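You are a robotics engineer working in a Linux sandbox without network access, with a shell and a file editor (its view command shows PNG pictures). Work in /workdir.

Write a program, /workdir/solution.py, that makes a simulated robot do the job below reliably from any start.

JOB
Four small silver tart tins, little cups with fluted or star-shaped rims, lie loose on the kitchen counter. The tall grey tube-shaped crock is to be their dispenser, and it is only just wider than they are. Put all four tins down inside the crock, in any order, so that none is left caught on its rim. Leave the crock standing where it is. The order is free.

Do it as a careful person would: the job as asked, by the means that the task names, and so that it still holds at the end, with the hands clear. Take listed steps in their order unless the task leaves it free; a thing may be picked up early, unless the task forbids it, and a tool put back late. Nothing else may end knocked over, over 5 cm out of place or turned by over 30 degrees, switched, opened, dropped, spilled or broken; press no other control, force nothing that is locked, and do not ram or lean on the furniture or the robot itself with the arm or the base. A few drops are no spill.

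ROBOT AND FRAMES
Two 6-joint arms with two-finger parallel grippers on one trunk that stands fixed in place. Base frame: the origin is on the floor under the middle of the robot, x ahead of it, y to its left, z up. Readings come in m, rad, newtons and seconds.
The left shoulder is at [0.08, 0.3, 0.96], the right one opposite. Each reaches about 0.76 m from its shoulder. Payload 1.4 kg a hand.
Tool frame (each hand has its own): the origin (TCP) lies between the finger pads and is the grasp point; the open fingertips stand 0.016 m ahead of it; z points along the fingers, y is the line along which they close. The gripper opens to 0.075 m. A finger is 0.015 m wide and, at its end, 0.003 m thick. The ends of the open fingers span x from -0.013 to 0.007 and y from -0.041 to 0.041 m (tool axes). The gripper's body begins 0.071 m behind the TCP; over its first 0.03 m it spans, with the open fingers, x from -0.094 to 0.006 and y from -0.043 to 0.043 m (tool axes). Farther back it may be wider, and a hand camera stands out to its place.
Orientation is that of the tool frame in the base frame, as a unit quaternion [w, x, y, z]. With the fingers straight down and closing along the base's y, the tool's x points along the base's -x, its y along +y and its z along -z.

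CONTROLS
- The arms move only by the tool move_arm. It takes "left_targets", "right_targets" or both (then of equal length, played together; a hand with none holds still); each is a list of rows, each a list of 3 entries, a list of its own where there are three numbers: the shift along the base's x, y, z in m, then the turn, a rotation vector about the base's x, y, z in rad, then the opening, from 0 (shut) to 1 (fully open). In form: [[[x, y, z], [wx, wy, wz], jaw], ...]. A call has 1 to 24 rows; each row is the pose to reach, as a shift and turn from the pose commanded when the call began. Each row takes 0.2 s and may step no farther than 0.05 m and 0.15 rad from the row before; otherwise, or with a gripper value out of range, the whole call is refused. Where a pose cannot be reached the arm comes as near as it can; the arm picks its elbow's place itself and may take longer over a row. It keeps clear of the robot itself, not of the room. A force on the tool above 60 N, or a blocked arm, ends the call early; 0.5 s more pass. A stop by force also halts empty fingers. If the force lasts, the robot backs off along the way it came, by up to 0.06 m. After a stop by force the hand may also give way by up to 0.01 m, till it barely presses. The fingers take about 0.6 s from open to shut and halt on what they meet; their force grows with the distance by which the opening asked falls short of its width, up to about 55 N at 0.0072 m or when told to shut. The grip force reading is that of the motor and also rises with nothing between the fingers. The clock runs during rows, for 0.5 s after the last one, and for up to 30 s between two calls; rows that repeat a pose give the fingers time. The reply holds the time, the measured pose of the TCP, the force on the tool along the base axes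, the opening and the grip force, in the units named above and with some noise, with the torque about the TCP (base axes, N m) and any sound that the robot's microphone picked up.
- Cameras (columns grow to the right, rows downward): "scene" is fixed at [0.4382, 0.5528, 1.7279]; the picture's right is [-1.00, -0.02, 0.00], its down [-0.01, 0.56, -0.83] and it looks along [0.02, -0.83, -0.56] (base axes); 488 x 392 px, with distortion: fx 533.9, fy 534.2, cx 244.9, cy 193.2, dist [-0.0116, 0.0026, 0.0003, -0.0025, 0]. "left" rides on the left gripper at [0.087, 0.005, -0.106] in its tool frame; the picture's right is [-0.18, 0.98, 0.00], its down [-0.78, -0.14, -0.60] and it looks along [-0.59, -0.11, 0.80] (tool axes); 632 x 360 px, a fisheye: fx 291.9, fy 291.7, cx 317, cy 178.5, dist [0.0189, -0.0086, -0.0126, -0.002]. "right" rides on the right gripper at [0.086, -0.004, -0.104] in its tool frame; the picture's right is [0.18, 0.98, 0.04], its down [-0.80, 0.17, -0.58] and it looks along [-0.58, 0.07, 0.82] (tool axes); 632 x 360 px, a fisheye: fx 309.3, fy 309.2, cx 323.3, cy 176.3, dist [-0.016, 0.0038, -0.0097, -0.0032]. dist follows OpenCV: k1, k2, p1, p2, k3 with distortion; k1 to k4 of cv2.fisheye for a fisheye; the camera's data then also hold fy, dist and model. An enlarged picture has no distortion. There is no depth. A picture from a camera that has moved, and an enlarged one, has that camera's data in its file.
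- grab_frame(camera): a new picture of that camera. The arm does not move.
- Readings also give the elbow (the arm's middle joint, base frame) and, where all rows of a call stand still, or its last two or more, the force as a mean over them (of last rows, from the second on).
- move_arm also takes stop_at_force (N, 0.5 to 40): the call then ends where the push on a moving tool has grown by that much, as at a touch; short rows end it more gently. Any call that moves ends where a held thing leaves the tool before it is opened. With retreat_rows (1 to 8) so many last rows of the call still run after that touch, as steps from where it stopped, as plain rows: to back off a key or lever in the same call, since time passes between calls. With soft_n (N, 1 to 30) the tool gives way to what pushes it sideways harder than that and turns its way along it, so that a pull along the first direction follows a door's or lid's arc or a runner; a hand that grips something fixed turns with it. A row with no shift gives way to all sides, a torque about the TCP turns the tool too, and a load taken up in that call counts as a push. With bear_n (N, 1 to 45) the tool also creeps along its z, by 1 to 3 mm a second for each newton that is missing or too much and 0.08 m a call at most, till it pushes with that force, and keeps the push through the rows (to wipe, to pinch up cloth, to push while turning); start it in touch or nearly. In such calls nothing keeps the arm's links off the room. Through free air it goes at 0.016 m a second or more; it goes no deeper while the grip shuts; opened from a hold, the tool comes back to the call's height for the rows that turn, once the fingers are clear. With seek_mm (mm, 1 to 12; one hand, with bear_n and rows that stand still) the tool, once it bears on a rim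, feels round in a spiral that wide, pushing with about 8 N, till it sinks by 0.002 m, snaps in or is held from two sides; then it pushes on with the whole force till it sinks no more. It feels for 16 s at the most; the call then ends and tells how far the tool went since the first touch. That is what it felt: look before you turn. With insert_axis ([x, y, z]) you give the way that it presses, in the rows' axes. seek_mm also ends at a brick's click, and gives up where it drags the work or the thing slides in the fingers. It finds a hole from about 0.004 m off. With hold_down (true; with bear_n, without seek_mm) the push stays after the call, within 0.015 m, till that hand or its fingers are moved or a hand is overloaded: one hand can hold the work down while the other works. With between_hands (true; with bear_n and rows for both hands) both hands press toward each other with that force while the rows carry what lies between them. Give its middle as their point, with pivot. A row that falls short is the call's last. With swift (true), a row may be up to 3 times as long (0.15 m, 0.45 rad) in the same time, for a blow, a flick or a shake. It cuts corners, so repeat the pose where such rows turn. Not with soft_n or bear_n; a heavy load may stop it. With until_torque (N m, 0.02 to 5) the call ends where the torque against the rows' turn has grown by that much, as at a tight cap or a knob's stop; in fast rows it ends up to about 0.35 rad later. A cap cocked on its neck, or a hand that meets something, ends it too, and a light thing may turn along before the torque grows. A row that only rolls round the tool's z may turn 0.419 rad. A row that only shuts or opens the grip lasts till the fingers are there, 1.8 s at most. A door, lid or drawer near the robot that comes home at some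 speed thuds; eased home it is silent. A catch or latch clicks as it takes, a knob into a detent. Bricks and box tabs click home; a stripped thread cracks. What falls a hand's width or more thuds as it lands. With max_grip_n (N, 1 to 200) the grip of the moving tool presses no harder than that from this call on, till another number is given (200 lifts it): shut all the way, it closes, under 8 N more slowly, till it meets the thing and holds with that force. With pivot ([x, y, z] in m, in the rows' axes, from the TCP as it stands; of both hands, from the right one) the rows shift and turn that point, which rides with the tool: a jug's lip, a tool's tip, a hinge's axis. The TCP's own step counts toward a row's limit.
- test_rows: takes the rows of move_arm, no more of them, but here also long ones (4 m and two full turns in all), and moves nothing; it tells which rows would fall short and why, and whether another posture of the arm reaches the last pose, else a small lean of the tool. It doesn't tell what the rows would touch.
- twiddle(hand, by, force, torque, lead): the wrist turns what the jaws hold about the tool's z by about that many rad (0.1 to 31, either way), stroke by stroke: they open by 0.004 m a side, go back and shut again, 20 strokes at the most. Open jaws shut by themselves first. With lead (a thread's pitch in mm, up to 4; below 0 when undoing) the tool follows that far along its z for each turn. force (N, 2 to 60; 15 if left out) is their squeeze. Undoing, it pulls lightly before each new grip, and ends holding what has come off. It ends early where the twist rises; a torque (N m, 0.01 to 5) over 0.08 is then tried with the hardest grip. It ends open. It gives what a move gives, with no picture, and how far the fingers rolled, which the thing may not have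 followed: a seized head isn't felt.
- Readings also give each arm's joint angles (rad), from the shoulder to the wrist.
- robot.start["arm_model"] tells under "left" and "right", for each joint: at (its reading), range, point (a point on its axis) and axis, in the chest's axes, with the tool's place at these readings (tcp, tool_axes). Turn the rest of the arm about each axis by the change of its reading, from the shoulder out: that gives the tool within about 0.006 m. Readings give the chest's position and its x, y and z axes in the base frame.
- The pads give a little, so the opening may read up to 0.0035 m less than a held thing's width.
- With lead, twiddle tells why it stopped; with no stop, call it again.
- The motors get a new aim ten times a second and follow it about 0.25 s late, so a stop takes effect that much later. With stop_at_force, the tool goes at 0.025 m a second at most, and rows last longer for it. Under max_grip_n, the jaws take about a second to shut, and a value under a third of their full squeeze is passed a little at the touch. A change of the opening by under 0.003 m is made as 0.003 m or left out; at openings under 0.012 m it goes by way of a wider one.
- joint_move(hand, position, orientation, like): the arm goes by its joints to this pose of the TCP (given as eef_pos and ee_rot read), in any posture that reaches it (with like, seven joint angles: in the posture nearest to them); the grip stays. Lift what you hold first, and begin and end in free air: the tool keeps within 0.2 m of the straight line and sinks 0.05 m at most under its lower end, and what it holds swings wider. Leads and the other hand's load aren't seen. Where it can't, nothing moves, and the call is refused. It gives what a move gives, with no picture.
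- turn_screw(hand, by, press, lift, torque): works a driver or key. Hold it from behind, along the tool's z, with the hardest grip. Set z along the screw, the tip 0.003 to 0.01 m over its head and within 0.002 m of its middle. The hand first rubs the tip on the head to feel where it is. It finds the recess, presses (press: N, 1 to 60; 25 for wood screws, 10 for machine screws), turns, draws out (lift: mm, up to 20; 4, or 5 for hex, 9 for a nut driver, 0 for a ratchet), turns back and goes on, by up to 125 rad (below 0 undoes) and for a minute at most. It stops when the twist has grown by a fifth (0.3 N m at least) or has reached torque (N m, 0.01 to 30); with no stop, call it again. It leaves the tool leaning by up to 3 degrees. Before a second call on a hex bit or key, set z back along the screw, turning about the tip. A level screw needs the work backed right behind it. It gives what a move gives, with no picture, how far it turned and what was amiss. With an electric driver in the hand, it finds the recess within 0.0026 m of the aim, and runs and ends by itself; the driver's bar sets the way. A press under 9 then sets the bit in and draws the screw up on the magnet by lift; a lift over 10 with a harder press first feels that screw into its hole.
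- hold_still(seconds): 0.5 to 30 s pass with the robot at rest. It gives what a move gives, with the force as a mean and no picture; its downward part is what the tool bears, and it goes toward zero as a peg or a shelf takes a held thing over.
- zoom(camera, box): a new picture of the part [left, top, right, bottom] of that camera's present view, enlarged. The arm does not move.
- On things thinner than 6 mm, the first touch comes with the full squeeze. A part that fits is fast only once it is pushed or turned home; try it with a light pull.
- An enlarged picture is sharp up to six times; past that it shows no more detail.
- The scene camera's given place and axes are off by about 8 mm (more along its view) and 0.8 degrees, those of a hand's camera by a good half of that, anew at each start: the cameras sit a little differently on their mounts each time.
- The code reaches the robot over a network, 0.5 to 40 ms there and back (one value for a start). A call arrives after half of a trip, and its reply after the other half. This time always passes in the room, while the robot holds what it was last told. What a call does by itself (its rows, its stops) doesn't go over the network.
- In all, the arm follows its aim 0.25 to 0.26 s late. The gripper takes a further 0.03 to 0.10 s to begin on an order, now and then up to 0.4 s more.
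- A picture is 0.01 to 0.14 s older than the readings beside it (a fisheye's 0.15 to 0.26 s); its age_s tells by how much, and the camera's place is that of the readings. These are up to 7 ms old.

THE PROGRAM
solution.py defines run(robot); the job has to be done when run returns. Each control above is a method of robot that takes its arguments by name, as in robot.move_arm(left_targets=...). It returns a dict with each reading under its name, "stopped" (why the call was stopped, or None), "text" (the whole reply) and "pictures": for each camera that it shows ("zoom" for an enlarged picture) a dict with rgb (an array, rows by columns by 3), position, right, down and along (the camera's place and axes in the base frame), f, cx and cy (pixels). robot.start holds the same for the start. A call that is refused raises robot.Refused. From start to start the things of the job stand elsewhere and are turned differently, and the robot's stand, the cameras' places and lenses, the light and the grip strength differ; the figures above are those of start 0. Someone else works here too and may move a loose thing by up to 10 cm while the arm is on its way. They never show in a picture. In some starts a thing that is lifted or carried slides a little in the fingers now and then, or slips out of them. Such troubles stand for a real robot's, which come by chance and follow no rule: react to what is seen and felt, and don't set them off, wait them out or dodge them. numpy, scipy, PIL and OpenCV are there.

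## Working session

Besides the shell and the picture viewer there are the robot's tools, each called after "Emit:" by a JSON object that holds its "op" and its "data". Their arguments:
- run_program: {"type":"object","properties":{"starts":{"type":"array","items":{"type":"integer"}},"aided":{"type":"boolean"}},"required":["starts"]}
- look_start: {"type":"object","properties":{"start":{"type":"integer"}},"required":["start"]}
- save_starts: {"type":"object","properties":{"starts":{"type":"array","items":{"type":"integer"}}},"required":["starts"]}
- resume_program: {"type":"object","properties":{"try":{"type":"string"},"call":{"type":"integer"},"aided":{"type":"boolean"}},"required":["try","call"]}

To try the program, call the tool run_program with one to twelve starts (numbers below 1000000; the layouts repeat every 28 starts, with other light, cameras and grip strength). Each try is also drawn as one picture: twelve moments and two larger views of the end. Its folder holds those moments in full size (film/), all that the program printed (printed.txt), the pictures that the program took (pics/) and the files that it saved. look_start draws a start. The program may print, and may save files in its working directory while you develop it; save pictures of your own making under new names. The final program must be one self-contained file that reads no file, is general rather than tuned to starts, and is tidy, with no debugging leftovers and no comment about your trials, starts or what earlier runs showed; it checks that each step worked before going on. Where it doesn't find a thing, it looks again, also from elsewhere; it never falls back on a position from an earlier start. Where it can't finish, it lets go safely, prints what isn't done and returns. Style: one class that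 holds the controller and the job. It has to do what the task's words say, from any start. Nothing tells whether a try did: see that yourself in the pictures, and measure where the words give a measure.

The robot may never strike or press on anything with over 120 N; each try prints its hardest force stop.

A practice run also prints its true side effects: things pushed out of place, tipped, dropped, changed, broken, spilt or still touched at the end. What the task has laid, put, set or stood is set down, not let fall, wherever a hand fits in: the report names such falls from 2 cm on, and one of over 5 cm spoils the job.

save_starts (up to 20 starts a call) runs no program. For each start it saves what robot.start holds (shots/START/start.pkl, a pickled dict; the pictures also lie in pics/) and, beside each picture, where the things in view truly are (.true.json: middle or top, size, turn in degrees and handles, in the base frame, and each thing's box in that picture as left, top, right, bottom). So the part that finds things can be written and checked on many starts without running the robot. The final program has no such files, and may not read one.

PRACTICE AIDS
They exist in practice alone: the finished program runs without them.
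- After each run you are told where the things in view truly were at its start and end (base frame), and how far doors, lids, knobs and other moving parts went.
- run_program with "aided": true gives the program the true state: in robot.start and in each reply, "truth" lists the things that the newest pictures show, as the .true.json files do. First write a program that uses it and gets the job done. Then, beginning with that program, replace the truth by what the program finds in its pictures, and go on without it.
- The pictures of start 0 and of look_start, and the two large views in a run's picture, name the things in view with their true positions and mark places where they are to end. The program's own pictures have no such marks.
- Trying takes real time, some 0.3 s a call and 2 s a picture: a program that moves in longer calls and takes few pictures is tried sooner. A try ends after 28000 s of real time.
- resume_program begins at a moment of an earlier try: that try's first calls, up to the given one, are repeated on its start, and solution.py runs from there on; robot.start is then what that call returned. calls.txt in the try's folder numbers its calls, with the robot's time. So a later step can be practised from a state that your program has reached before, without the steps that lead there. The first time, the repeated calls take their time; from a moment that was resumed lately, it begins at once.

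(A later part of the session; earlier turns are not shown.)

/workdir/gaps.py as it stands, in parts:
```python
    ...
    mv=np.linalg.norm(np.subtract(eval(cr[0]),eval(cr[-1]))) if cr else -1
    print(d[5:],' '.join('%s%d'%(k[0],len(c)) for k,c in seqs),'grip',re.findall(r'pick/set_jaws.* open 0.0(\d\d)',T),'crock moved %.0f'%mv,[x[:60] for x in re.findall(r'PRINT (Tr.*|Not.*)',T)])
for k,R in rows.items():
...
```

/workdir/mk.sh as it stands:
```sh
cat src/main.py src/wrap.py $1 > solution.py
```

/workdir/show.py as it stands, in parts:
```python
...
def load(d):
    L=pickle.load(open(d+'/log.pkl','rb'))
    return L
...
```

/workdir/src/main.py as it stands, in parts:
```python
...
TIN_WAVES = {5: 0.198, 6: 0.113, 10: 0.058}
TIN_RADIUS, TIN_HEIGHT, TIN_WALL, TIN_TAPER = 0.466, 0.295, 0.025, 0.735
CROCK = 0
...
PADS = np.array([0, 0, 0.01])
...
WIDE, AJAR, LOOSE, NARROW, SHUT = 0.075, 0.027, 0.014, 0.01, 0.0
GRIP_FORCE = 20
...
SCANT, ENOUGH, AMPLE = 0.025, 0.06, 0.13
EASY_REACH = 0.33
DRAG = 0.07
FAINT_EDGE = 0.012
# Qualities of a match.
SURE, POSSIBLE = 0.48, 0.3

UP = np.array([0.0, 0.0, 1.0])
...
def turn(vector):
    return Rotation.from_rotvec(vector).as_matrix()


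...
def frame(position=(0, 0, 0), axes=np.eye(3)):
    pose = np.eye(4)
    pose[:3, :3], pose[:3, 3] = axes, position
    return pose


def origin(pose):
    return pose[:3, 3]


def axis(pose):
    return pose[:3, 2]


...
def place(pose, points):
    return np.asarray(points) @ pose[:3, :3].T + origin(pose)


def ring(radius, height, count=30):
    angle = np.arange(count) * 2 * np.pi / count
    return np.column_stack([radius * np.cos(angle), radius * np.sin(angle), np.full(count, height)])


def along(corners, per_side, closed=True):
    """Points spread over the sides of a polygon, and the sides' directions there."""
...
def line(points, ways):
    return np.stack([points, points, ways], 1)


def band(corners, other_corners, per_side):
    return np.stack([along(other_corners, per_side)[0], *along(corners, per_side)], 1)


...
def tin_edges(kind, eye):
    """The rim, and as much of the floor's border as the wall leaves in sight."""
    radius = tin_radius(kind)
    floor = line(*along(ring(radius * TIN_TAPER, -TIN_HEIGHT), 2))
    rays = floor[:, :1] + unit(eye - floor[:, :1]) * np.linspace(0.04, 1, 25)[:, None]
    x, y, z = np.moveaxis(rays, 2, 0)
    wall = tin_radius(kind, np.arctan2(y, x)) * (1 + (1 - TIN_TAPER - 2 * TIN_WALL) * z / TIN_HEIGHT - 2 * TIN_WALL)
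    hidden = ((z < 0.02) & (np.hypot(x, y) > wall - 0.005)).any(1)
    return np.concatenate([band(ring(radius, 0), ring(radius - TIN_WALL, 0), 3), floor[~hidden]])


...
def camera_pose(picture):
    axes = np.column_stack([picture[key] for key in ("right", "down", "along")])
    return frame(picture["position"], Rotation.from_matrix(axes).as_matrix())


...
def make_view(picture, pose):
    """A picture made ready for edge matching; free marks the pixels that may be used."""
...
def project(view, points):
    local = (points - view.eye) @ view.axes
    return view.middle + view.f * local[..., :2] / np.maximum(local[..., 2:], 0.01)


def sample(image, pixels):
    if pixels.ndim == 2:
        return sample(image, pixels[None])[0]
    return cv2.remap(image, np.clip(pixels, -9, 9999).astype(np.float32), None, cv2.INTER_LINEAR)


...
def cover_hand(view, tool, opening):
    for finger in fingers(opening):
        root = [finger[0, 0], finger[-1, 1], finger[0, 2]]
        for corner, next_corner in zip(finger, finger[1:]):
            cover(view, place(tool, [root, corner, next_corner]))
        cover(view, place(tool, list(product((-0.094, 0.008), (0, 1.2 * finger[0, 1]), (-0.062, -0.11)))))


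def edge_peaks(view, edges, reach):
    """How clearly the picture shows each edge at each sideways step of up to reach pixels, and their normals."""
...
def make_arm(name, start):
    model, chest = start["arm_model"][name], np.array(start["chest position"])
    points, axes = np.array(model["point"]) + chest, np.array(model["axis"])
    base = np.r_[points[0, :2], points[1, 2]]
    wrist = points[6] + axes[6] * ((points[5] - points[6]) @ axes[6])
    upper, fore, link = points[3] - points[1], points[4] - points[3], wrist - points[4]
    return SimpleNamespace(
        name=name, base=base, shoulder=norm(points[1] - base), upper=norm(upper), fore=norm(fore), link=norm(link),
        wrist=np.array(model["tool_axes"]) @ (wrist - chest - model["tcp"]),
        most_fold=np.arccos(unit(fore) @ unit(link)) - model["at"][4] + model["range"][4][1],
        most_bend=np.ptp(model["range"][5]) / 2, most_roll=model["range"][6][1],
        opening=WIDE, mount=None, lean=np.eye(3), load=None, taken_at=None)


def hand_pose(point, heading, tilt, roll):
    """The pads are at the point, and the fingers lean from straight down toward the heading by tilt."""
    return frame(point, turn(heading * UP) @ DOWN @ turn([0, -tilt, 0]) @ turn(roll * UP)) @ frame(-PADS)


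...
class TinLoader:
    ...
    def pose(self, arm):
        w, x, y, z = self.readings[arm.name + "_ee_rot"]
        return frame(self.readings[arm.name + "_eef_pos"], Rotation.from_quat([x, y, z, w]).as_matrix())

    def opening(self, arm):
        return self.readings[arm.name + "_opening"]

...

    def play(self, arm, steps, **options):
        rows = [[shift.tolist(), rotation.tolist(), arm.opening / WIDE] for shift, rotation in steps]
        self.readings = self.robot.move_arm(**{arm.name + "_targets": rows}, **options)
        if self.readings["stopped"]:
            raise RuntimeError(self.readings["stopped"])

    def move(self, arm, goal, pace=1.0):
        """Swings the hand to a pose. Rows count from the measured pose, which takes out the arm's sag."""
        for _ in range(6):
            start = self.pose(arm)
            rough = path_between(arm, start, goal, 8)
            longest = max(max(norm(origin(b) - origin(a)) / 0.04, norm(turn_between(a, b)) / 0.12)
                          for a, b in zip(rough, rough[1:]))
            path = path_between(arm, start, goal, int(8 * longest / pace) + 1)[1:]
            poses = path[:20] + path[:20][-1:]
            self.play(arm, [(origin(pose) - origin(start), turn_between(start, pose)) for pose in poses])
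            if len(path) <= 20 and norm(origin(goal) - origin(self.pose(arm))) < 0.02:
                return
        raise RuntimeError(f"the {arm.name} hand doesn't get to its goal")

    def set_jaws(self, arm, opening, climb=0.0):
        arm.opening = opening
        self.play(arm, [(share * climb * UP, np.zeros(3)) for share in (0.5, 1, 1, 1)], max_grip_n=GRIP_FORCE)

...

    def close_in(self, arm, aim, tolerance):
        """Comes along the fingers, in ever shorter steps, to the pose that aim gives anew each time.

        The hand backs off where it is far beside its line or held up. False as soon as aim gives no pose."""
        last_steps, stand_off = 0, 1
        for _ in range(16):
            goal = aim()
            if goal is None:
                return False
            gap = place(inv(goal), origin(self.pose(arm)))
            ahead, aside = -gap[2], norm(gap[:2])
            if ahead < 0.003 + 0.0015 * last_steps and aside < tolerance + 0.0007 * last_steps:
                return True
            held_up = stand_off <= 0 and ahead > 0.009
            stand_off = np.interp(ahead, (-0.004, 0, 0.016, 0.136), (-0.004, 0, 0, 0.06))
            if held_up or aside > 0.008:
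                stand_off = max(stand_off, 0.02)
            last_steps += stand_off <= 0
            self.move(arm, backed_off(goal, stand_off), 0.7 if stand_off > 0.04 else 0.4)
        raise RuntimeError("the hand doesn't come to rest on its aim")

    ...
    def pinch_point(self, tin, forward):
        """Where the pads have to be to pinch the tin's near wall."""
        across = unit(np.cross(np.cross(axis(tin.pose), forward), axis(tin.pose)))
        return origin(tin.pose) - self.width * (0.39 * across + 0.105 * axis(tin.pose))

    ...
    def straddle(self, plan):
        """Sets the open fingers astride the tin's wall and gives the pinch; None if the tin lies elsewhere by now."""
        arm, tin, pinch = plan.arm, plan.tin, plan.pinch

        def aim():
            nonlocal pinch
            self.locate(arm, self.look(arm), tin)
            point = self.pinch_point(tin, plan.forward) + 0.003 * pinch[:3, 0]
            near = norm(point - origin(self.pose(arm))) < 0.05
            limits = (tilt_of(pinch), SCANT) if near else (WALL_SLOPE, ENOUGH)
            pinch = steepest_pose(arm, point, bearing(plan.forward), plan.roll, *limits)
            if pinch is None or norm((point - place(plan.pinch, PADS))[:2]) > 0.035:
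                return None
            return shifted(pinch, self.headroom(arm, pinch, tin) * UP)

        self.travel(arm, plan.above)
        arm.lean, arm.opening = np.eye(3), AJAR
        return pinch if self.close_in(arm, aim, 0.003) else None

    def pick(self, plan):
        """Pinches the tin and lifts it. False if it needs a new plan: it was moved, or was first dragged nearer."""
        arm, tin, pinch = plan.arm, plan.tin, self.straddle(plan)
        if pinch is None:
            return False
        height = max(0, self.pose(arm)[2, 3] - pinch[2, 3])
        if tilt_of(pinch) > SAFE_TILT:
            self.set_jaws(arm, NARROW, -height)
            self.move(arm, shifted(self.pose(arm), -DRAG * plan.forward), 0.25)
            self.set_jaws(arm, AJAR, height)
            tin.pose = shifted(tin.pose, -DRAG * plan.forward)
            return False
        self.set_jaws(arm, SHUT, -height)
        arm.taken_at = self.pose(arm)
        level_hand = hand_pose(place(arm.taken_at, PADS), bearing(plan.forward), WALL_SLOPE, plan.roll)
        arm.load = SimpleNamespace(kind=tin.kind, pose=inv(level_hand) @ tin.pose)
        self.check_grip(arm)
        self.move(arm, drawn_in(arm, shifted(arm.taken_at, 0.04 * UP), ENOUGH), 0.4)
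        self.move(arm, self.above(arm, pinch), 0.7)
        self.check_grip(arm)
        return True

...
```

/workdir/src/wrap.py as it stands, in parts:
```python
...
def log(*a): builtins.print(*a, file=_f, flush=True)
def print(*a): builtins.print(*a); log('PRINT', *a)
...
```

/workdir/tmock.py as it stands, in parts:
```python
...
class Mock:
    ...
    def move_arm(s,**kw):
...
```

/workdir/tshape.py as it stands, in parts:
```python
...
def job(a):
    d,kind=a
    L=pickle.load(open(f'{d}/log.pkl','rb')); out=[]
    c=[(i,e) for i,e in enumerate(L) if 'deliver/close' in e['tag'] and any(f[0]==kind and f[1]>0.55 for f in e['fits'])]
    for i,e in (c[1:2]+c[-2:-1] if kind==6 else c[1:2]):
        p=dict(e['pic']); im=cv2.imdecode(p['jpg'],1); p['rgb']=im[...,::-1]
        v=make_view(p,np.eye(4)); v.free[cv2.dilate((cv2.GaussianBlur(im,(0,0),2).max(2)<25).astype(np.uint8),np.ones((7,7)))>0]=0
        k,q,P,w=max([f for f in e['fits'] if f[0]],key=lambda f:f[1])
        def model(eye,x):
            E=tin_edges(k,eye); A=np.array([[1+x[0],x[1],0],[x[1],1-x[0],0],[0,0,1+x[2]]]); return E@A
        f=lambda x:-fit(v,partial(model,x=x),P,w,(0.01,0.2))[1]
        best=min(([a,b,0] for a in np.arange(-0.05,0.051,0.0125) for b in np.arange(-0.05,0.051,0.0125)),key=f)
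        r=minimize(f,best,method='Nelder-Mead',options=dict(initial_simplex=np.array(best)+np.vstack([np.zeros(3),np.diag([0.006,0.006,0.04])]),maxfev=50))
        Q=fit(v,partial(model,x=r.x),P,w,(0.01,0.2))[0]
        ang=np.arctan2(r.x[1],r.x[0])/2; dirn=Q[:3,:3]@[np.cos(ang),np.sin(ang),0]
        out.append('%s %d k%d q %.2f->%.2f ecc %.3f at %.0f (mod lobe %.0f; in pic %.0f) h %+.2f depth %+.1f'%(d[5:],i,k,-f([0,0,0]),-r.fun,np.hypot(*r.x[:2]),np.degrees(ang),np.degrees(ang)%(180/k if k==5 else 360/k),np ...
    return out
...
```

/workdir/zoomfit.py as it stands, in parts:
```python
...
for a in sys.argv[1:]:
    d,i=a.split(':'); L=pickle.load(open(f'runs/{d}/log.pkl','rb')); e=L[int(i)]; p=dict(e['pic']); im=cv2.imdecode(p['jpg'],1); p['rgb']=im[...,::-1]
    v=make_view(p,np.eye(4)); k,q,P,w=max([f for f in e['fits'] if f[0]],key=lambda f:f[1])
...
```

```bash
cd /workdir && cat > tshape2.py <<'EOF'
import sys,pickle,glob
sys.path.insert(0,'src')
import main
from main import *
from scipy.optimize import least_squares
np.set_printoptions(suppress=True,precision=3,linewidth=200)
def shape(k,x):
    ang=np.arange(30)*np.pi/15; r=TIN_RADIUS*(1+(TIN_WAVES[k]+x[2])*np.cos(k*ang)); A=np.array([[1+x[0],x[1],0],[x[1],1-x[0],0],[0,0,1]])
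    rf=TIN_RADIUS*(1+(TIN_WAVES[k]+x[5])*np.cos(k*ang))*(TIN_TAPER+x[3])
    return np.concatenate([band(ring(r,0),ring(r-TIN_WALL,0),3),line(*along(ring(rf,-TIN_HEIGHT-x[4]),2))])@A
def solve(k,items):
    x=np.zeros(6); Ps=[P for _,P,_ in items]
    for it,blur in enumerate((3,2.5,2,2,1.5,1.5,1.2,1.2)):
        obs=[]
        for (v,_,w),P in zip(items,Ps):
            E0=shape(k,np.zeros(6)); vis=tin_edges(k,place(inv(P),v.eye)/w); m=np.array([(np.abs(vis[:,0]-e[0]).sum(1)<1e-9).any() for e in E0])
            E=shape(k,x)@P[:3,:3].T; E[:,:2]=E[:,:2]*w+origin(P); m&=sample(v.free,project(v,E[:,0]))>0.9
            st,pk,n=edge_peaks(v,E[m],7); b=pk*np.exp(-0.5*(st/blur)**2); mass=b.sum(1)+1e-9
            obs.append((m,project(v,E[m,:2].mean(1))+n*(b@st/mass)[:,None],n,np.sqrt(mass/(mass+0.3))))
        def res(z):
            S=shape(k,z[:6])[:,:2].mean(1); o=[]
            for j,((v,_,w),P,(m,t,n,wt)) in enumerate(zip(items,Ps,obs)):
                d=z[6+6*j:12+6*j]; Q=frame(origin(P)+d[:3]*0.03,turn(d[3:])@P[:3,:3]); o.append(((project(v,place(Q,S[m]*w))-t)*n).sum(1)*wt)
            return np.concatenate(o)
        r=least_squares(res,np.r_[x,np.zeros(6*len(Ps))],max_nfev=4); x=r.x[:6]
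        Ps=[frame(origin(P)+d[:3]*0.03,turn(d[3:])@P[:3,:3]) for P,d in zip(Ps,r.x[6:].reshape(-1,6))]
    return x,np.sqrt((r.fun**2).mean()),[1000*(Q[2,3]-P[2,3]) for Q,(_,P,_) in zip(Ps,items)]
for d in sys.argv[1:]:
    L=pickle.load(open(f'runs/{d}/log.pkl','rb')); groups=[]; last=''
    for i,e in enumerate(L):
        if 'close_in' not in e['tag'] or not any(f[0] and f[1]>0.54 for f in e['fits']): continue
        k,q,P,w=max([f for f in e['fits'] if f[0]],key=lambda f:f[1])
        if not groups or groups[-1][0]!=k or ('pick' in e['tag'] and 'deliver' in last): groups.append((k,[]))
        last=e['tag']; g=groups[-1][1]
        p=dict(e['pic']); im=cv2.imdecode(p['jpg'],1); p['rgb']=im[...,::-1]
        v=make_view(p,np.eye(4)); h=e['tag'].split('z:')[0]; s=e['state']; T=frame(s[h+'_eef_pos'],Rotation.from_quat(np.roll(s[h+'_ee_rot'],-1)).as_matrix())
        for dx in (-0.004,0.004): cover_hand(v,inv(camera_pose(p))@T@frame([0.003,dx,0.003]),s[h+'_opening'])
        if g: P=max((P@frame(axes=turn(2*np.pi*j/k*UP)) for j in range(k)),key=lambda Q:Q[:3,0]@g[-1][1][:3,0])
        g.append((v,P,w))
    for k,g in groups:
        if len(g)<5: continue
        g=g[:4]+g[-3:]; x,rms,dz=solve(k,g); ang=np.degrees(np.arctan2(x[1],x[0])/2)
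        print(d,'k',k,'ecc %.3f at %.0f'%(np.hypot(*x[:2]),ang%(36 if k!=6 else 60)),'wave,taper,h,fwave',x[2:],'rms %.2f'%rms,np.round(dz).astype(int))
EOF
time python3 tshape2.py 018_start104 018_start76 018_start34 018_start40 018_start55 012_start28
```

```text
018_start104 k 5 ecc 0.017 at 25 wave,taper,h,fwave [-0.001 -0.052 -0.072  0.003] rms 0.54 [ -7 -11 -10  -9  -8  -8  -8]
018_start104 k 6 ecc 0.024 at 25 wave,taper,h,fwave [ 0.001 -0.033 -0.056 -0.014] rms 0.48 [ -9  -9  -7  -4 -13 -13 -14]
018_start104 k 6 ecc 0.025 at 17 wave,taper,h,fwave [ 0.    -0.046 -0.041 -0.005] rms 0.53 [-7 -7 -5 -1 -4 -4 -3]
018_start104 k 10 ecc 0.013 at 3 wave,taper,h,fwave [ 0.001 -0.067 -0.049  0.005] rms 0.47 [-2 -3  0  0 -7 -8 -8]
018_start76 k 5 ecc 0.023 at 32 wave,taper,h,fwave [-0.003 -0.059 -0.064  0.005] rms 0.39 [-4 -5 -5 -3 -6 -7 -7]
018_start76 k 6 ecc 0.022 at 10 wave,taper,h,fwave [ 0.    -0.063 -0.065  0.003] rms 0.40 [ -5  -6  -4  -4  -8 -11 -11]
018_start76 k 6 ecc 0.014 at 16 wave,taper,h,fwave [ 0.    -0.054 -0.046 -0.003] rms 0.42 [-3 -4 -3 -4 -4 -3 -4]
018_start76 k 10 ecc 0.015 at 29 wave,taper,h,fwave [ 0.002 -0.048 -0.042  0.001] rms 0.43 [-3 -4 -2 -2 -4 -2 -2]
018_start34 k 5 ecc 0.012 at 26 wave,taper,h,fwave [-0.001 -0.061 -0.064  0.008] rms 0.46 [-4 -4 -3 -2 -7 -7 -8]
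018_start34 k 6 ecc 0.019 at 8 wave,taper,h,fwave [-0.001 -0.057 -0.062  0.003] rms 0.37 [-3 -4 -4 -6 -8 -7 -8]
018_start34 k 6 ecc 0.036 at 32 wave,taper,h,fwave [ 0.001 -0.046 -0.049 -0.005] rms 0.43 [-10  -8  -6  -5  -9  -9 -11]
018_start34 k 10 ecc 0.002 at 3 wave,taper,h,fwave [ 0.005 -0.065 -0.048  0.004] rms 0.47 [-2  0  0  0 -3 -3 -3]
018_start40 k 6 ecc 0.005 at 3 wave,taper,h,fwave [ 0.002 -0.069 -0.057  0.007] rms 0.35 [-1 -2 -2 -1 -5 -4 -5]
018_start40 k 5 ecc 0.014 at 3 wave,taper,h,fwave [ 0.002 -0.06  -0.059  0.009] rms 0.34 [ -3  -4  -3  -2 -10 -10 -10]
018_start40 k 6 ecc 0.009 at 40 wave,taper,h,fwave [ 0.001 -0.059 -0.053  0.003] rms 0.32 [-2 -2 -3 -2 -8 -8 -8]
018_start40 k 10 ecc 0.021 at 19 wave,taper,h,fwave [ 0.002 -0.053 -0.053  0.001] rms 0.36 [-8 -5 -4 -3 -8 -8 -8]
018_start55 k 6 ecc 0.002 at 43 wave,taper,h,fwave [-0.001 -0.055 -0.039  0.002] rms 0.35 [-1 -1  0 -1 -1 -1 -2]
018_start55 k 6 ecc 0.013 at 59 wave,taper,h,fwave [-0.003 -0.056 -0.047  0.004] rms 0.41 [-3 -2 -2 -2 -8 -5 -4]
018_start55 k 10 ecc 0.017 at 13 wave,taper,h,fwave [ 0.008 -0.058 -0.05   0.001] rms 0.40 [-3 -3 -4 -3 -8 -6 -7]
018_start55 k 5 ecc 0.013 at 12 wave,taper,h,fwave [ 0.003 -0.055 -0.046 -0.002] rms 0.51 [-3 -3 -3 -1 -4  0 -5]
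012_start28 k 6 ecc 0.005 at 24 wave,taper,h,fwave [-0.002 -0.06  -0.047  0.004] rms 0.40 [ 0 -1 -1 -2 -6 -7 -5]
012_start28 k 6 ecc 0.014 at 21 wave,taper,h,fwave [ 0.001 -0.074 -0.06   0.002] rms 0.46 [-4 -3 -3 -2 -4 -9 -4]
012_start28 k 10 ecc 0.010 at 12 wave,taper,h,fwave [ 0.004 -0.065 -0.045 -0.005] rms 0.42 [-3 -2 -2 -1 -5 -5 -5]
012_start28 k 5 ecc 0.003 at 23 wave,taper,h,fwave [ 0.003 -0.065 -0.053  0.001] rms 0.39 [-4 -2 -1 -1 -4 -6 -5]
real	0m26.080s
user	0m42.420s
sys	0m0.382s
```

```bash
cd /workdir && python3 - <<'EOF'
s=open('src/main.py').read()
def rep(a,b):
    global s
    assert s.count(a)==1,a
    s=s.replace(a,b)
rep('TIN_RADIUS, TIN_HEIGHT, TIN_WALL, TIN_TAPER = 0.466, 0.295, 0.025, 0.735','TIN_RADIUS, TIN_HEIGHT, TIN_DEPTH, TIN_WALL, TIN_TAPER = 0.466, 0.295, 0.24, 0.025, 0.675')
rep('ring(radius * TIN_TAPER, -TIN_HEIGHT)','ring(radius * TIN_TAPER, -TIN_DEPTH)')
rep('* z / TIN_HEIGHT - 2 * TIN_WALL)','* z / TIN_DEPTH - 2 * TIN_WALL)')
open('src/main.py','w').write(s)
EOF
sed -i 's/-TIN_HEIGHT-x\[4\]/-TIN_DEPTH-x[4]/' tshape2.py
sed -i 's/^        if g: P=max/        r=fit_thing(v,k,P,w); P=r.pose; QQ.append((q,r.quality))\n&/; s/^for d in sys.argv\[1:\]:/QQ=[]\n&/' tshape2.py; echo 'print(np.mean(QQ,0),np.min(QQ,0))' >> tshape2.py
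time python3 tshape2.py 018_start104 018_start76 018_start34 018_start40 018_start55 012_start28
```

```text
018_start104 k 5 ecc 0.019 at 23 wave,taper,h,fwave [-0.002  0.006 -0.019  0.002] rms 0.53 [-3 -4 -4 -5 -5 -6 -5]
018_start104 k 6 ecc 0.024 at 29 wave,taper,h,fwave [ 0.001  0.015 -0.008 -0.009] rms 0.49 [-4 -5 -6 -4 -6 -5 -5]
018_start104 k 6 ecc 0.026 at 11 wave,taper,h,fwave [-0.     0.018  0.014 -0.004] rms 0.54 [-5 -7 -1  1  1  1  1]
018_start104 k 10 ecc 0.009 at 25 wave,taper,h,fwave [ 0.001 -0.006  0.002  0.005] rms 0.49 [-2 -1  0 -1  1  1  1]
018_start76 k 5 ecc 0.021 at 31 wave,taper,h,fwave [-0.002  0.001 -0.008  0.007] rms 0.40 [-4 -3 -3 -3 -3 -3 -3]
018_start76 k 6 ecc 0.020 at 11 wave,taper,h,fwave [-0.    -0.003 -0.01   0.003] rms 0.37 [-4 -3 -4 -4 -4 -3 -3]
018_start76 k 6 ecc 0.015 at 24 wave,taper,h,fwave [0.    0.005 0.007 0.001] rms 0.42 [-2 -3 -3 -1  0  1  0]
018_start76 k 10 ecc 0.011 at 30 wave,taper,h,fwave [ 0.002  0.008  0.012 -0.   ] rms 0.44 [-1  0  0 -1  1  1  1]
018_start34 k 5 ecc 0.009 at 27 wave,taper,h,fwave [-0.001 -0.002 -0.008  0.005] rms 0.45 [-2 -2 -1 -1 -1 -2 -2]
018_start34 k 6 ecc 0.017 at 11 wave,taper,h,fwave [-0.001  0.003 -0.005  0.002] rms 0.39 [-3 -2 -2 -2 -1 -2 -2]
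018_start34 k 6 ecc 0.029 at 37 wave,taper,h,fwave [0.001 0.002 0.002 0.003] rms 0.44 [-6 -5 -4 -4 -1  0  0]
018_start34 k 10 ecc 0.010 at 24 wave,taper,h,fwave [ 0.007 -0.008  0.004  0.   ] rms 0.46 [-2 -2 -1 -2  2  2  3]
018_start40 k 6 ecc 0.008 at 16 wave,taper,h,fwave [ 0.002 -0.006 -0.003  0.004] rms 0.34 [-3 -2 -1  0  0 -1  0]
018_start40 k 5 ecc 0.013 at 2 wave,taper,h,fwave [ 0.002 -0.003 -0.004  0.007] rms 0.35 [-1 -1 -1 -1 -1 -1 -1]
018_start40 k 6 ecc 0.009 at 37 wave,taper,h,fwave [ 0.001 -0.     0.002  0.003] rms 0.33 [-1 -1 -1  0  0  0  0]
018_start40 k 10 ecc 0.015 at 21 wave,taper,h,fwave [0.002 0.003 0.002 0.003] rms 0.35 [-4 -2 -1 -1  0  0  0]
018_start55 k 6 ecc 0.002 at 45 wave,taper,h,fwave [-0.002  0.005  0.016  0.003] rms 0.36 [1 0 0 1 4 3 4]
018_start55 k 6 ecc 0.011 at 53 wave,taper,h,fwave [-0.003  0.001  0.007  0.002] rms 0.40 [-2 -1 -1 -1  1  2  2]
018_start55 k 10 ecc 0.021 at 8 wave,taper,h,fwave [0.008 0.005 0.004 0.004] rms 0.41 [-5 -3 -3 -1  1 -1 -1]
018_start55 k 5 ecc 0.018 at 15 wave,taper,h,fwave [ 0.003  0.008  0.009 -0.001] rms 0.55 [-3 -2 -2 -1 -1  0  0]
012_start28 k 6 ecc 0.004 at 27 wave,taper,h,fwave [-0.002  0.     0.007  0.007] rms 0.39 [0 0 0 2 1 2 1]
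012_start28 k 6 ecc 0.012 at 27 wave,taper,h,fwave [ 0.001 -0.012 -0.003  0.002] rms 0.46 [-4 -2 -1 -1  0  0 -1]
012_start28 k 10 ecc 0.017 at 12 wave,taper,h,fwave [ 0.004 -0.006  0.005 -0.004] rms 0.42 [-3 -2 -1  2  1  2  1]
012_start28 k 5 ecc 0.001 at 22 wave,taper,h,fwave [ 0.003 -0.003  0.004  0.005] rms 0.39 [0 0 0 0 1 0 0]
[0.713 0.819] [0.551 0.632]
real	0m26.806s
user	0m42.570s
sys	0m0.360s
```

```bash
cd /workdir && python3 - <<'EOF'
s=open('tshape2.py').read()
s=s.replace("def shape(k,x):\n","def shape(k,x):\n    x=np.zeros(6)\n")
s=s.replace("def solve(k,items):","""X=np.zeros(6)
def project(view,points):
    local=(points-view.eye)@view.axes; u=local[...,:2]/np.maximum(local[...,2:],0.01)
    return view.middle+view.f*(1+X[2]*0)*(u@np.array([[1+X[0],X[1]],[X[1],1-X[0]]]))
main.project=project
def solve(k,items):""")
s=s.replace("        obs=[]\n","        obs=[]; X[:]=x\n").replace("        def res(z):\n","        def res(z):\n            X[:]=z[:6]\n").replace("return np.concatenate(o)","return np.concatenate(o+[z[2:6]])").replace("    return x,np.sqrt","    X[:]=0\n    return x,np.sqrt")
s=s.replace("""'ecc %.3f at %.0f'%(np.hypot(*x[:2]),ang%(36 if k!=6 else 60)),'wave,taper,h,fwave',x[2:],""","""x[:2],g[0][0].h,np.round(g[-1][1][:3,2],2),""").replace("s=e['state'];","s=e['state']; v.h=h;")
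open('tshape3.py','w').write(s)
EOF
python3 tshape3.py 018_start104 018_start76 018_start34 018_start40 018_start55 012_start28
```

```text
018_start104 k 5 [-0.004 -0.008] left [ 0.46  0.48 -0.75] rms 0.56 [-1  1  0  0  0  0  0]
018_start104 k 6 [-0.003  0.002] left [-0.47  0.59 -0.66] rms 0.49 [ 0  1  0  1 -1 -1 -1]
018_start104 k 6 [ 0.002 -0.007] left [ 0.4   0.55 -0.73] rms 0.53 [-2 -2 -1  1  0  0  0]
018_start104 k 10 [ 0.013 -0.005] right [ 0.4   0.64 -0.65] rms 0.46 [-3 -3 -2 -2  0  0  0]
018_start76 k 5 [-0.     0.007] left [ 0.4   0.56 -0.72] rms 0.43 [-1 -1 -1 -1 -1  0  0]
018_start76 k 6 [0.001 0.003] left [ 0.4   0.49 -0.77] rms 0.38 [-1  0 -1 -1  0  0  0]
018_start76 k 6 [ 0.008 -0.014] left [-0.5   0.48 -0.72] rms 0.41 [-2 -2 -3 -2  0  1  0]
018_start76 k 10 [ 0.007 -0.007] right [-0.43  0.51 -0.75] rms 0.45 [-1 -1 -1 -2  0  0  0]
018_start34 k 5 [ 0.002 -0.004] left [ 0.5   0.52 -0.7 ] rms 0.45 [0 0 0 0 0 0 0]
018_start34 k 6 [0.006 0.001] left [ 0.46  0.5  -0.73] rms 0.38 [-1 -1 -1  0  0  0  1]
018_start34 k 6 [ 0.002 -0.019] left [-0.42  0.7  -0.58] rms 0.45 [-3 -3 -2 -2  1  2  1]
018_start34 k 10 [ 0.005 -0.012] left [-0.43  0.68 -0.6 ] rms 0.45 [-1 -2 -1 -2  1  1  1]
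018_start40 k 6 [ 0.007 -0.002] right [-0.51  0.48 -0.72] rms 0.34 [-2 -1  0  0  0  0  1]
018_start40 k 5 [ 0.008 -0.002] right [-0.49  0.47 -0.74] rms 0.35 [-1  0  0  0  0  0  0]
018_start40 k 6 [ 0.008 -0.003] right [-0.47  0.44 -0.76] rms 0.33 [-1 -1 -1  0  0  0  0]
018_start40 k 10 [0.003 0.011] right [ 0.44  0.53 -0.72] rms 0.36 [-3 -1 -1 -1  0  0  1]
018_start55 k 6 [ 0.001 -0.005] right [-0.43  0.56 -0.71] rms 0.37 [-1 -1  0 -1  1  0  1]
018_start55 k 6 [ 0.004 -0.013] right [-0.42  0.62 -0.66] rms 0.40 [-3 -1 -2 -2  0  1  1]
018_start55 k 10 [0.01  0.013] right [ 0.52  0.49 -0.7 ] rms 0.40 [-3 -2 -2 -1  1  0  1]
018_start55 k 5 [-0.001 -0.019] left [-0.52  0.61 -0.6 ] rms 0.52 [-2 -2 -2 -2 -1 -1  0]
012_start28 k 6 [ 0.002 -0.006] right [-0.34  0.58 -0.74] rms 0.38 [-1 -1 -1  0  0  0  0]
012_start28 k 6 [ 0.006 -0.01 ] right [-0.37  0.55 -0.75] rms 0.45 [-2 -1 -1 -1  0  1  0]
012_start28 k 10 [0.013 0.019] right [ 0.58  0.48 -0.65] rms 0.43 [-4 -3 -1  1  1  2  1]
012_start28 k 5 [ 0.004 -0.007] right [-0.35  0.57 -0.74] rms 0.42 [-2 -1 -1 -1  0 -1 -1]
[0.713 0.819] [0.551 0.632]
```

```bash
cd /workdir && python3 - <<'EOF'
s=open('src/main.py').read()
def rep(a,b):
    global s
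    assert s.count(a)==1,a
    s=s.replace(a,b)
rep('''    def play(self, arm, steps, **options):
        rows = [[shift.tolist(), rotation.tolist(), arm.opening / WIDE] for shift, rotation in steps]
        self.readings = self.robot.move_arm(**{arm.name + "_targets": rows}, **options)
        if self.readings["stopped"]:
            raise RuntimeError(self.readings["stopped"])
''','''    def play(self, arm, steps, **options):
        """Plays steps (shift, turn). A command that has run ahead of a held-up hand is taken back."""
        start = origin(self.pose(arm))
        strain = arm.lag - np.clip(arm.lag, *FREE_LAG)
        rows = [[(shift - strain * (index + 1) / len(steps)).tolist(), rotation.tolist(), arm.opening / WIDE]
                for index, (shift, rotation) in enumerate(steps)]
        self.readings = self.robot.move_arm(**{arm.name + "_targets": rows}, **options)
        arm.lag = arm.lag + start + rows[-1][0] - origin(self.pose(arm))
        if self.readings["stopped"]:
            arm.lag = np.zeros(3)
            raise RuntimeError(self.readings["stopped"])
''')
rep('''EASY_REACH = 0.33
''','''# How far a command lies off a free hand, for sag and friction.
FREE_LAG = np.array([[-0.009, -0.009, -0.018], [0.009, 0.009, 0.028]])
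EASY_REACH = 0.33
''')
rep('''opening=WIDE, mount=None,''','''opening=WIDE, lag=np.zeros(3), mount=None,''')
rep('''Swings the hand to a pose. Rows count from the measured pose, which takes out the arm's sag.''','''Swings the hand to a pose. The way from the measured pose is added to the command, which takes out sag.''')
rep('for share in (0.5, 1, 1, 1)], max_grip_n=GRIP_FORCE)','for share in [0.5] + 6 * [1]], max_grip_n=GRIP_FORCE)')
rep('if held_up or aside > 0.008:','if held_up or aside > 0.01:')
rep('SURE, POSSIBLE = 0.48, 0.3','SURE, POSSIBLE = 0.53, 0.35')
rep('(0.39 * across + 0.105 * axis(tin.pose))','(0.39 * across + 0.11 * axis(tin.pose))')
rep('self.close_in(arm, aim, 0.003) else None','self.close_in(arm, aim, 0.004) else None')
rep('level_hand = hand_pose(place(arm.taken_at, PADS),','level_hand = hand_pose(place(pinch, PADS),')
open('src/main.py','w').write(s)
g=open('gaps.py').read()
g=g.replace("""'crock moved %.0f'%mv,""","""'crock moved %.0f'%mv,'minq',min(re.findall(r'LOC kind [1-9]\\d? q (\\S+)',T),default=0),min(re.findall(r'LOC kind 0 q (\\S+)',T),default=0),min(re.findall(r'load q (\\S+)',T),default=0),min(re.findall(r'\\([1-9]0?, (0.\\d+), ',T),default=0),""").replace("""re.findall(r'pick/set_jaws.* open 0.0(\\d\\d)',T),""","""','.join(str(int(x)) for x in re.findall(r'pick/set_jaws.* open 0.0(\\d\\d)',T)),""")
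open('gaps.py','w').write(g)
EOF
python3 tmock.py 0 20; sh mk.sh
```

```text
 0 rise 0.13/- park 0.13/- travel 0.12/57 close_ 0.08/-9 pick 0.06/- delive 0.15/-9 t 112 cpu 1.3
20 rise 0.13/- park 0.13/57 travel 0.12/57 close_ 0.06/-5 pick 0.06/- delive 0.04/-5 t 152 cpu 3.4
```

Emit:
{"op": "run_program", "data": {"starts": [281,282,284,287,288,290,291,294,295], "aided": true}}

```text
start 281: the program ran to its end; ended at 204 s after 176 calls; force stops 0; side effects: none; picture: runs/019_start281/film.png
truly, at the start (base frame, m): tart tin middle [0.527, -0.212, 0.888], turned 25.0 degrees; utensil crock middle [0.548, -0.066, 0.95], turned 2.0 degrees; tart tin middle [0.636, -0.227, 0.888], turned 102.0 degrees; tart tin middle [0.482, 0.074, 0.888], turned -137.0 degrees; tart tin middle [0.415, -0.049, 0.888], turned -75.0 degrees; candle drawer middle [0.564, 0.001, 0.756], slid to 0.0 (shut 0.0, open 0.348)
truly, at the end (base frame, m): tart tin middle [0.544, -0.047, 0.905], turned 2.0 degrees; utensil crock middle [0.548, -0.066, 0.95], turned 2.0 degrees; tart tin middle [0.544, -0.047, 0.914], turned -142.0 degrees; tart tin middle [0.544, -0.047, 0.896], turned -79.0 degrees
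truly, parts that move: candle drawer slides from 0 (shut) to 348 (open) mm: 0 at the start, 0 to 0 on the way, 0 at the end; paper towel roll turns from 0 (shut) to 360 (open) degrees: 0 at the start, 0 to 0 on the way, 0 at the end; drinking water tap turns from 0 (shut) to 50 (open) degrees: -0 at the start, -0 to -0 on the way, -0 at the end; faucet spout turns from 0 (shut) to 92 (open) degrees: 0 at the start, 0 to 0 on the way, 0 at the end; hot tap turns from 0 (shut) to 70 (open) degrees: 0 at the start, 0 to 0 on the way, 0 at the end
All four tins are down inside the crock.
time 197 cpu 58 pics 98

start 282: the program ran to its end; ended at 181 s after 153 calls; force stops 0; side effects: none; picture: runs/019_start282/film.png
truly, at the start (base frame, m): tart tin middle [0.557, -0.084, 0.854], turned -7.0 degrees; utensil crock middle [0.606, 0.038, 0.91], turned -92.0 degrees; tart tin middle [0.601, -0.183, 0.854], turned -19.0 degrees; tart tin middle [0.44, 0.166, 0.854], turned 118.0 degrees; tart tin middle [0.412, -0.03, 0.854], turned 99.0 degrees; candle drawer middle [0.559, 0.019, 0.729], slid to 0.0 (shut 0.0, open 0.333); drinking water tap middle [0.793, -0.397, 0.896], turned to -0.0 degrees (shut 0.0, open 50.0); faucet spout middle [0.781, -0.533, 0.912], turned to 0.0 degrees (shut 0.0, open 92.0)
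truly, at the end (base frame, m): tart tin middle [0.625, 0.037, 0.887], turned 17.0 degrees; utensil crock middle [0.606, 0.038, 0.91], turned -92.0 degrees; tart tin middle [0.625, 0.036, 0.878], turned 17.0 degrees; tart tin middle [0.625, 0.036, 0.861], turned 133.0 degrees; tart tin middle [0.625, 0.036, 0.869], turned 143.0 degrees
truly, parts that move: candle drawer slides from 0 (shut) to 333 (open) mm: 0 at the start, 0 to 0 on the way, 0 at the end; drinking water tap turns from 0 (shut) to 50 (open) degrees: -0 at the start, -0 to -0 on the way, -0 at the end; faucet spout turns from 0 (shut) to 92 (open) degrees: 0 at the start, 0 to 0 on the way, 0 at the end; paper towel roll turns from 0 (shut) to 360 (open) degrees: 0 at the start, 0 to 0 on the way, 0 at the end; hot tap turns from 0 (shut) to 70 (open) degrees: 0 at the start, 0 to 0 on the way, 0 at the end
All four tins are down inside the crock.
time 172 cpu 50 pics 79

start 284: the program ran to its end; ended at 177 s after 152 calls; force stops 0; side effects: none; picture: runs/019_start284/film.png
truly, at the start (base frame, m): tart tin middle [0.536, -0.094, 0.846], turned 35.0 degrees; utensil crock middle [0.656, 0.088, 0.902], turned -161.0 degrees; tart tin middle [0.68, -0.069, 0.846], turned 138.0 degrees; tart tin middle [0.545, 0.264, 0.846], turned -144.0 degrees; tart tin middle [0.513, 0.033, 0.846], turned 51.0 degrees; candle drawer middle [0.585, 0.094, 0.72], slid to 0.0 (shut 0.0, open 0.335)
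truly, at the end (base frame, m): tart tin middle [0.657, 0.069, 0.875], turned 26.0 degrees; utensil crock middle [0.657, 0.088, 0.902], turned -161.0 degrees; tart tin middle [0.663, 0.072, 0.884], turned 141.0 degrees; tart tin middle [0.665, 0.067, 0.863], turned -174.0 degrees; tart tin middle [0.665, 0.068, 0.853], turned 51.0 degrees
truly, parts that move: candle drawer slides from 0 (shut) to 335 (open) mm: 0 at the start, 0 to 0 on the way, 0 at the end; paper towel roll turns from 0 (shut) to 360 (open) degrees: 0 at the start, 0 to 0 on the way, 0 at the end; drinking water tap turns from 0 (shut) to 50 (open) degrees: -0 at the start, -0 to -0 on the way, -0 at the end; faucet spout turns from 0 (shut) to 92 (open) degrees: 0 at the start, 0 to 0 on the way, 0 at the end; hot tap turns from 0 (shut) to 70 (open) degrees: 0 at the start, 0 to 0 on the way, 0 at the end
All four tins are down inside the crock.
time 169 cpu 48 pics 79

start 287: the program ran to its end; ended at 195 s after 159 calls; force stops 0; side effects: none; picture: runs/019_start287/film.png
truly, at the start (base frame, m): tart tin middle [0.444, -0.063, 0.844], turned 15.0 degrees; utensil crock middle [0.517, 0.047, 0.901], turned 72.0 degrees; tart tin middle [0.535, -0.177, 0.844], turned -65.0 degrees; tart tin middle [0.456, 0.187, 0.844], turned -102.0 degrees; tart tin middle [0.376, 0.026, 0.844], turned -111.0 degrees; candle drawer middle [0.515, 0.028, 0.719], slid to 0.0 (shut 0.0, open 0.331); slotted wooden block middle [0.676, 0.08, 0.929], turned -37.0 degrees; faucet spout middle [0.761, -0.511, 0.901], turned to 0.0 degrees (shut 0.0, open 92.0); hot tap middle [0.809, -0.463, 0.881], turned to 0.0 degrees (shut 0.0, open 70.0)
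truly, at the end (base frame, m): tart tin middle [0.494, 0.054, 0.869], turned 19.0 degrees; utensil crock middle [0.517, 0.047, 0.901], turned 72.0 degrees; tart tin middle [0.494, 0.054, 0.86], turned -64.0 degrees; tart tin middle [0.494, 0.054, 0.851], turned -106.0 degrees; tart tin middle [0.494, 0.053, 0.877], turned -107.0 degrees
truly, parts that move: candle drawer slides from 0 (shut) to 331 (open) mm: 0 at the start, 0 to 0 on the way, 0 at the end; faucet spout turns from 0 (shut) to 92 (open) degrees: 0 at the start, 0 to 0 on the way, 0 at the end; hot tap turns from 0 (shut) to 70 (open) degrees: 0 at the start, 0 to 0 on the way, 0 at the end; drinking water tap turns from 0 (shut) to 50 (open) degrees: -0 at the start, -0 to -0 on the way, -0 at the end; paper towel roll turns from 0 (shut) to 360 (open) degrees: -0 at the start, -0 to -0 on the way, -0 at the end
All four tins are down inside the crock.
time 187 cpu 48 pics 81

start 288: the program ran to its end; ended at 180 s after 151 calls; force stops 0; side effects: none; picture: runs/019_start288/film.png
truly, at the start (base frame, m): tart tin middle [0.555, -0.132, 0.887], turned 91.0 degrees; utensil crock middle [0.628, 0.083, 0.946], turned -144.0 degrees; tart tin middle [0.674, -0.159, 0.887], turned -173.0 degrees; tart tin middle [0.44, 0.205, 0.887], turned 53.0 degrees; tart tin middle [0.45, -0.058, 0.887], turned 164.0 degrees; candle drawer middle [0.59, 0.054, 0.755], slid to 0.0 (shut 0.0, open 0.351)
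truly, at the end (base frame, m): tart tin middle [0.637, 0.07, 0.915], turned 113.0 degrees; utensil crock middle [0.628, 0.083, 0.946], turned -144.0 degrees; tart tin middle [0.645, 0.068, 0.927], turned -129.0 degrees; tart tin middle [0.638, 0.07, 0.904], turned 44.0 degrees; tart tin middle [0.639, 0.07, 0.895], turned 159.0 degrees
truly, parts that move: candle drawer slides from 0 (shut) to 351 (open) mm: 0 at the start, 0 to 0 on the way, 0 at the end; paper towel roll turns from 0 (shut) to 360 (open) degrees: -0 at the start, -0 to -0 on the way, -0 at the end; drinking water tap turns from 0 (shut) to 50 (open) degrees: -0 at the start, -0 to -0 on the way, -0 at the end; hot tap turns from 0 (shut) to 70 (open) degrees: 0 at the start, 0 to 0 on the way, 0 at the end; faucet spout turns from 0 (shut) to 92 (open) degrees: 0 at the start, 0 to 0 on the way, 0 at the end
All four tins are down inside the crock.
time 173 cpu 47 pics 78

start 290: the program ran to its end; ended at 186 s after 157 calls; force stops 0; side effects: none; picture: runs/019_start290/film.png
truly, at the start (base frame, m): tart tin middle [0.574, -0.118, 0.852], turned 63.0 degrees; utensil crock middle [0.659, 0.067, 0.91], turned -168.0 degrees; tart tin middle [0.707, -0.153, 0.852], turned -169.0 degrees; tart tin middle [0.453, 0.197, 0.852], turned -62.0 degrees; tart tin middle [0.521, 0.031, 0.852], turned 70.0 degrees; candle drawer middle [0.6, 0.06, 0.726], slid to 0.0 (shut 0.0, open 0.336)
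truly, at the end (base frame, m): tart tin middle [0.659, 0.045, 0.877], turned 74.0 degrees; utensil crock middle [0.659, 0.067, 0.91], turned -168.0 degrees; tart tin middle [0.658, 0.045, 0.886], turned -151.0 degrees; tart tin middle [0.659, 0.045, 0.868], turned -150.0 degrees; tart tin middle [0.659, 0.045, 0.859], turned 65.0 degrees
truly, parts that move: candle drawer slides from 0 (shut) to 336 (open) mm: 0 at the start, 0 to 0 on the way, 0 at the end; paper towel roll turns from 0 (shut) to 360 (open) degrees: 0 at the start, 0 to 0 on the way, 0 at the end; drinking water tap turns from 0 (shut) to 50 (open) degrees: -0 at the start, -0 to -0 on the way, -0 at the end; faucet spout turns from 0 (shut) to 92 (open) degrees: 0 at the start, 0 to 0 on the way, 0 at the end; hot tap turns from 0 (shut) to 70 (open) degrees: 0 at the start, 0 to 0 on the way, 0 at the end
All four tins are down inside the crock.
time 179 cpu 48 pics 80

start 291: the program ran to its end; ended at 183 s after 156 calls; force stops 0; side effects: none; picture: runs/019_start291/film.png
truly, at the start (base frame, m): tart tin middle [0.511, -0.096, 0.877], turned -61.0 degrees; utensil crock middle [0.645, -0.038, 0.936], turned 26.0 degrees; tart tin middle [0.604, -0.171, 0.877], turned 36.0 degrees; tart tin middle [0.473, 0.207, 0.877], turned 65.0 degrees; tart tin middle [0.428, 0.042, 0.877], turned 10.0 degrees; candle drawer middle [0.574, 0.042, 0.748], slid to 0.0 (shut 0.0, open 0.343); slotted wooden block middle [0.753, 0.124, 0.967], turned 20.0 degrees
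truly, at the end (base frame, m): tart tin middle [0.639, -0.016, 0.884], turned -45.0 degrees; utensil crock middle [0.645, -0.038, 0.936], turned 26.0 degrees; tart tin middle [0.639, -0.016, 0.894], turned 43.0 degrees; tart tin middle [0.635, -0.019, 0.914], turned 37.0 degrees; tart tin middle [0.633, -0.021, 0.907], turned -20.0 degrees
truly, parts that move: candle drawer slides from 0 (shut) to 343 (open) mm: 0 at the start, 0 to 0 on the way, 0 at the end; paper towel roll turns from 0 (shut) to 360 (open) degrees: 0 at the start, 0 to 0 on the way, 0 at the end; drinking water tap turns from 0 (shut) to 50 (open) degrees: -0 at the start, -0 to -0 on the way, -0 at the end; faucet spout turns from 0 (shut) to 92 (open) degrees: 0 at the start, 0 to 0 on the way, 0 at the end; hot tap turns from 0 (shut) to 70 (open) degrees: 0 at the start, 0 to 0 on the way, 0 at the end
All four tins are down inside the crock.
time 175 cpu 52 pics 81

start 294: the program ran to its end; ended at 189 s after 163 calls; force stops 0; side effects: none; picture: runs/019_start294/film.png
truly, at the start (base frame, m): tart tin middle [0.51, -0.16, 0.887], turned -171.0 degrees; utensil crock middle [0.571, 0.061, 0.947], turned -179.0 degrees; tart tin middle [0.665, -0.07, 0.887], turned 30.0 degrees; tart tin middle [0.48, 0.191, 0.887], turned -1.0 degrees; tart tin middle [0.466, -0.052, 0.887], turned 29.0 degrees; candle drawer middle [0.59, 0.051, 0.756], slid to 0.0 (shut 0.0, open 0.346); slotted wooden block middle [0.758, 0.187, 0.968], turned 29.0 degrees
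truly, at the end (base frame, m): tart tin middle [0.568, 0.04, 0.903], turned 168.0 degrees; utensil crock middle [0.571, 0.061, 0.947], turned -179.0 degrees; tart tin middle [0.568, 0.039, 0.894], turned 42.0 degrees; tart tin middle [0.568, 0.039, 0.912], turned 23.0 degrees
truly, parts that move: candle drawer slides from 0 (shut) to 346 (open) mm: 0 at the start, 0 to 0 on the way, 0 at the end; paper towel roll turns from 0 (shut) to 360 (open) degrees: -0 at the start, -0 to -0 on the way, -0 at the end; drinking water tap turns from 0 (shut) to 50 (open) degrees: -0 at the start, -0 to -0 on the way, -0 at the end; hot tap turns from 0 (shut) to 70 (open) degrees: 0 at the start, 0 to 0 on the way, 0 at the end
All four tins are down inside the crock.
time 182 cpu 48 pics 83

start 295: the program ran to its end; ended at 183 s after 152 calls; force stops 0; side effects: none; picture: runs/019_start295/film.png
truly, at the start (base frame, m): tart tin middle [0.518, -0.176, 0.838], turned 6.0 degrees; utensil crock middle [0.613, 0.059, 0.897], turned -107.0 degrees; tart tin middle [0.654, -0.147, 0.838], turned 133.0 degrees; tart tin middle [0.459, 0.11, 0.838], turned -37.0 degrees; tart tin middle [0.501, -0.057, 0.838], turned 67.0 degrees; candle drawer middle [0.596, 0.046, 0.713], slid to 0.0 (shut 0.0, open 0.331)
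truly, at the end (base frame, m): tart tin middle [0.638, 0.066, 0.86], turned -115.0 degrees; utensil crock middle [0.614, 0.059, 0.897], turned -107.0 degrees; tart tin middle [0.632, 0.042, 0.9], turned 152.0 degrees; tart tin middle [0.634, 0.046, 0.846], turned -57.0 degrees; tart tin middle [0.632, 0.046, 0.887], turned 75.0 degrees
truly, parts that move: candle drawer slides from 0 (shut) to 331 (open) mm: 0 at the start, 0 to 0 on the way, 0 at the end; paper towel roll turns from 0 (shut) to 360 (open) degrees: -0 at the start, -0 to -0 on the way, -0 at the end; drinking water tap turns from 0 (shut) to 50 (open) degrees: -0 at the start, -0 to -0 on the way, -0 at the end; faucet spout turns from 0 (shut) to 92 (open) degrees: 0 at the start, 0 to 0 on the way, 0 at the end; hot tap turns from 0 (shut) to 70 (open) degrees: 0 at the start, 0 to 0 on the way, 0 at the end
All four tins are down inside the crock.
time 175 cpu 48 pics 79
```

```bash
cd /workdir && python3 gaps.py 019
```

```text
019_start281 p5 d5 p5 d4 p5 d5 p5 d4 grip 2,5,3,3 crock moved 0 minq 0.74 0.59 0.70 0.8 []
019_start282 p5 d4 p5 d4 p5 d4 p6 d4 grip 1,1,4,4 crock moved 0 minq 0.61 0.74 0.72 0.9 []
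019_start284 p5 d4 p5 d5 p5 d4 p5 d4 grip 4,5,5,4 crock moved 1 minq 0.69 0.76 0.73 0.86 []
019_start287 p1 p5 d4 p5 d4 p5 d4 p5 d4 grip 5,4,2,4 crock moved 0 minq 0.75 0.78 0.73 0.54 []
019_start288 p5 d4 p5 d4 p5 d4 p5 d4 grip 3,2,5,5 crock moved 0 minq 0.66 0.77 0.75 0.79 []
019_start290 p2 p5 d4 p5 d4 p5 d4 p5 d3 grip 5,5,5,5 crock moved 0 minq 0.78 0.74 0.72 0.78 []
019_start291 p5 d4 p2 p5 d4 p5 d4 p5 d4 grip 5,4,4,4 crock moved 0 minq 0.69 0.81 0.80 0.82 []
019_start294 p1 p5 d4 p2 p5 d4 p5 d4 p5 d4 grip 5,4,5,2 crock moved 0 minq 0.70 0.78 0.72 0.8 []
019_start295 p5 d5 p5 d4 p5 d4 p5 d4 grip 4,6,5,3 crock moved 1 minq 0.68 0.70 0.71 0.84 []
pick 41 entry mean [ 5.8 -1.3 -0.1] sd [1.6 3.  1.2] min [ 2.9 -9.  -2.8] max [9.2 5.  2.3] | final mean [ 0.2 -0.2  0. ] sd [1.  2.2 0.9]
deliver 36 entry mean [ 9.5 -0.1 -0.6] sd [3.3 3.1 1.8] min [ 0.1 -6.2 -4.6] max [14.7  7.7  3.5] | final mean [-0.1  0.4 -0.2] sd [1.9 2.  1.2]
```

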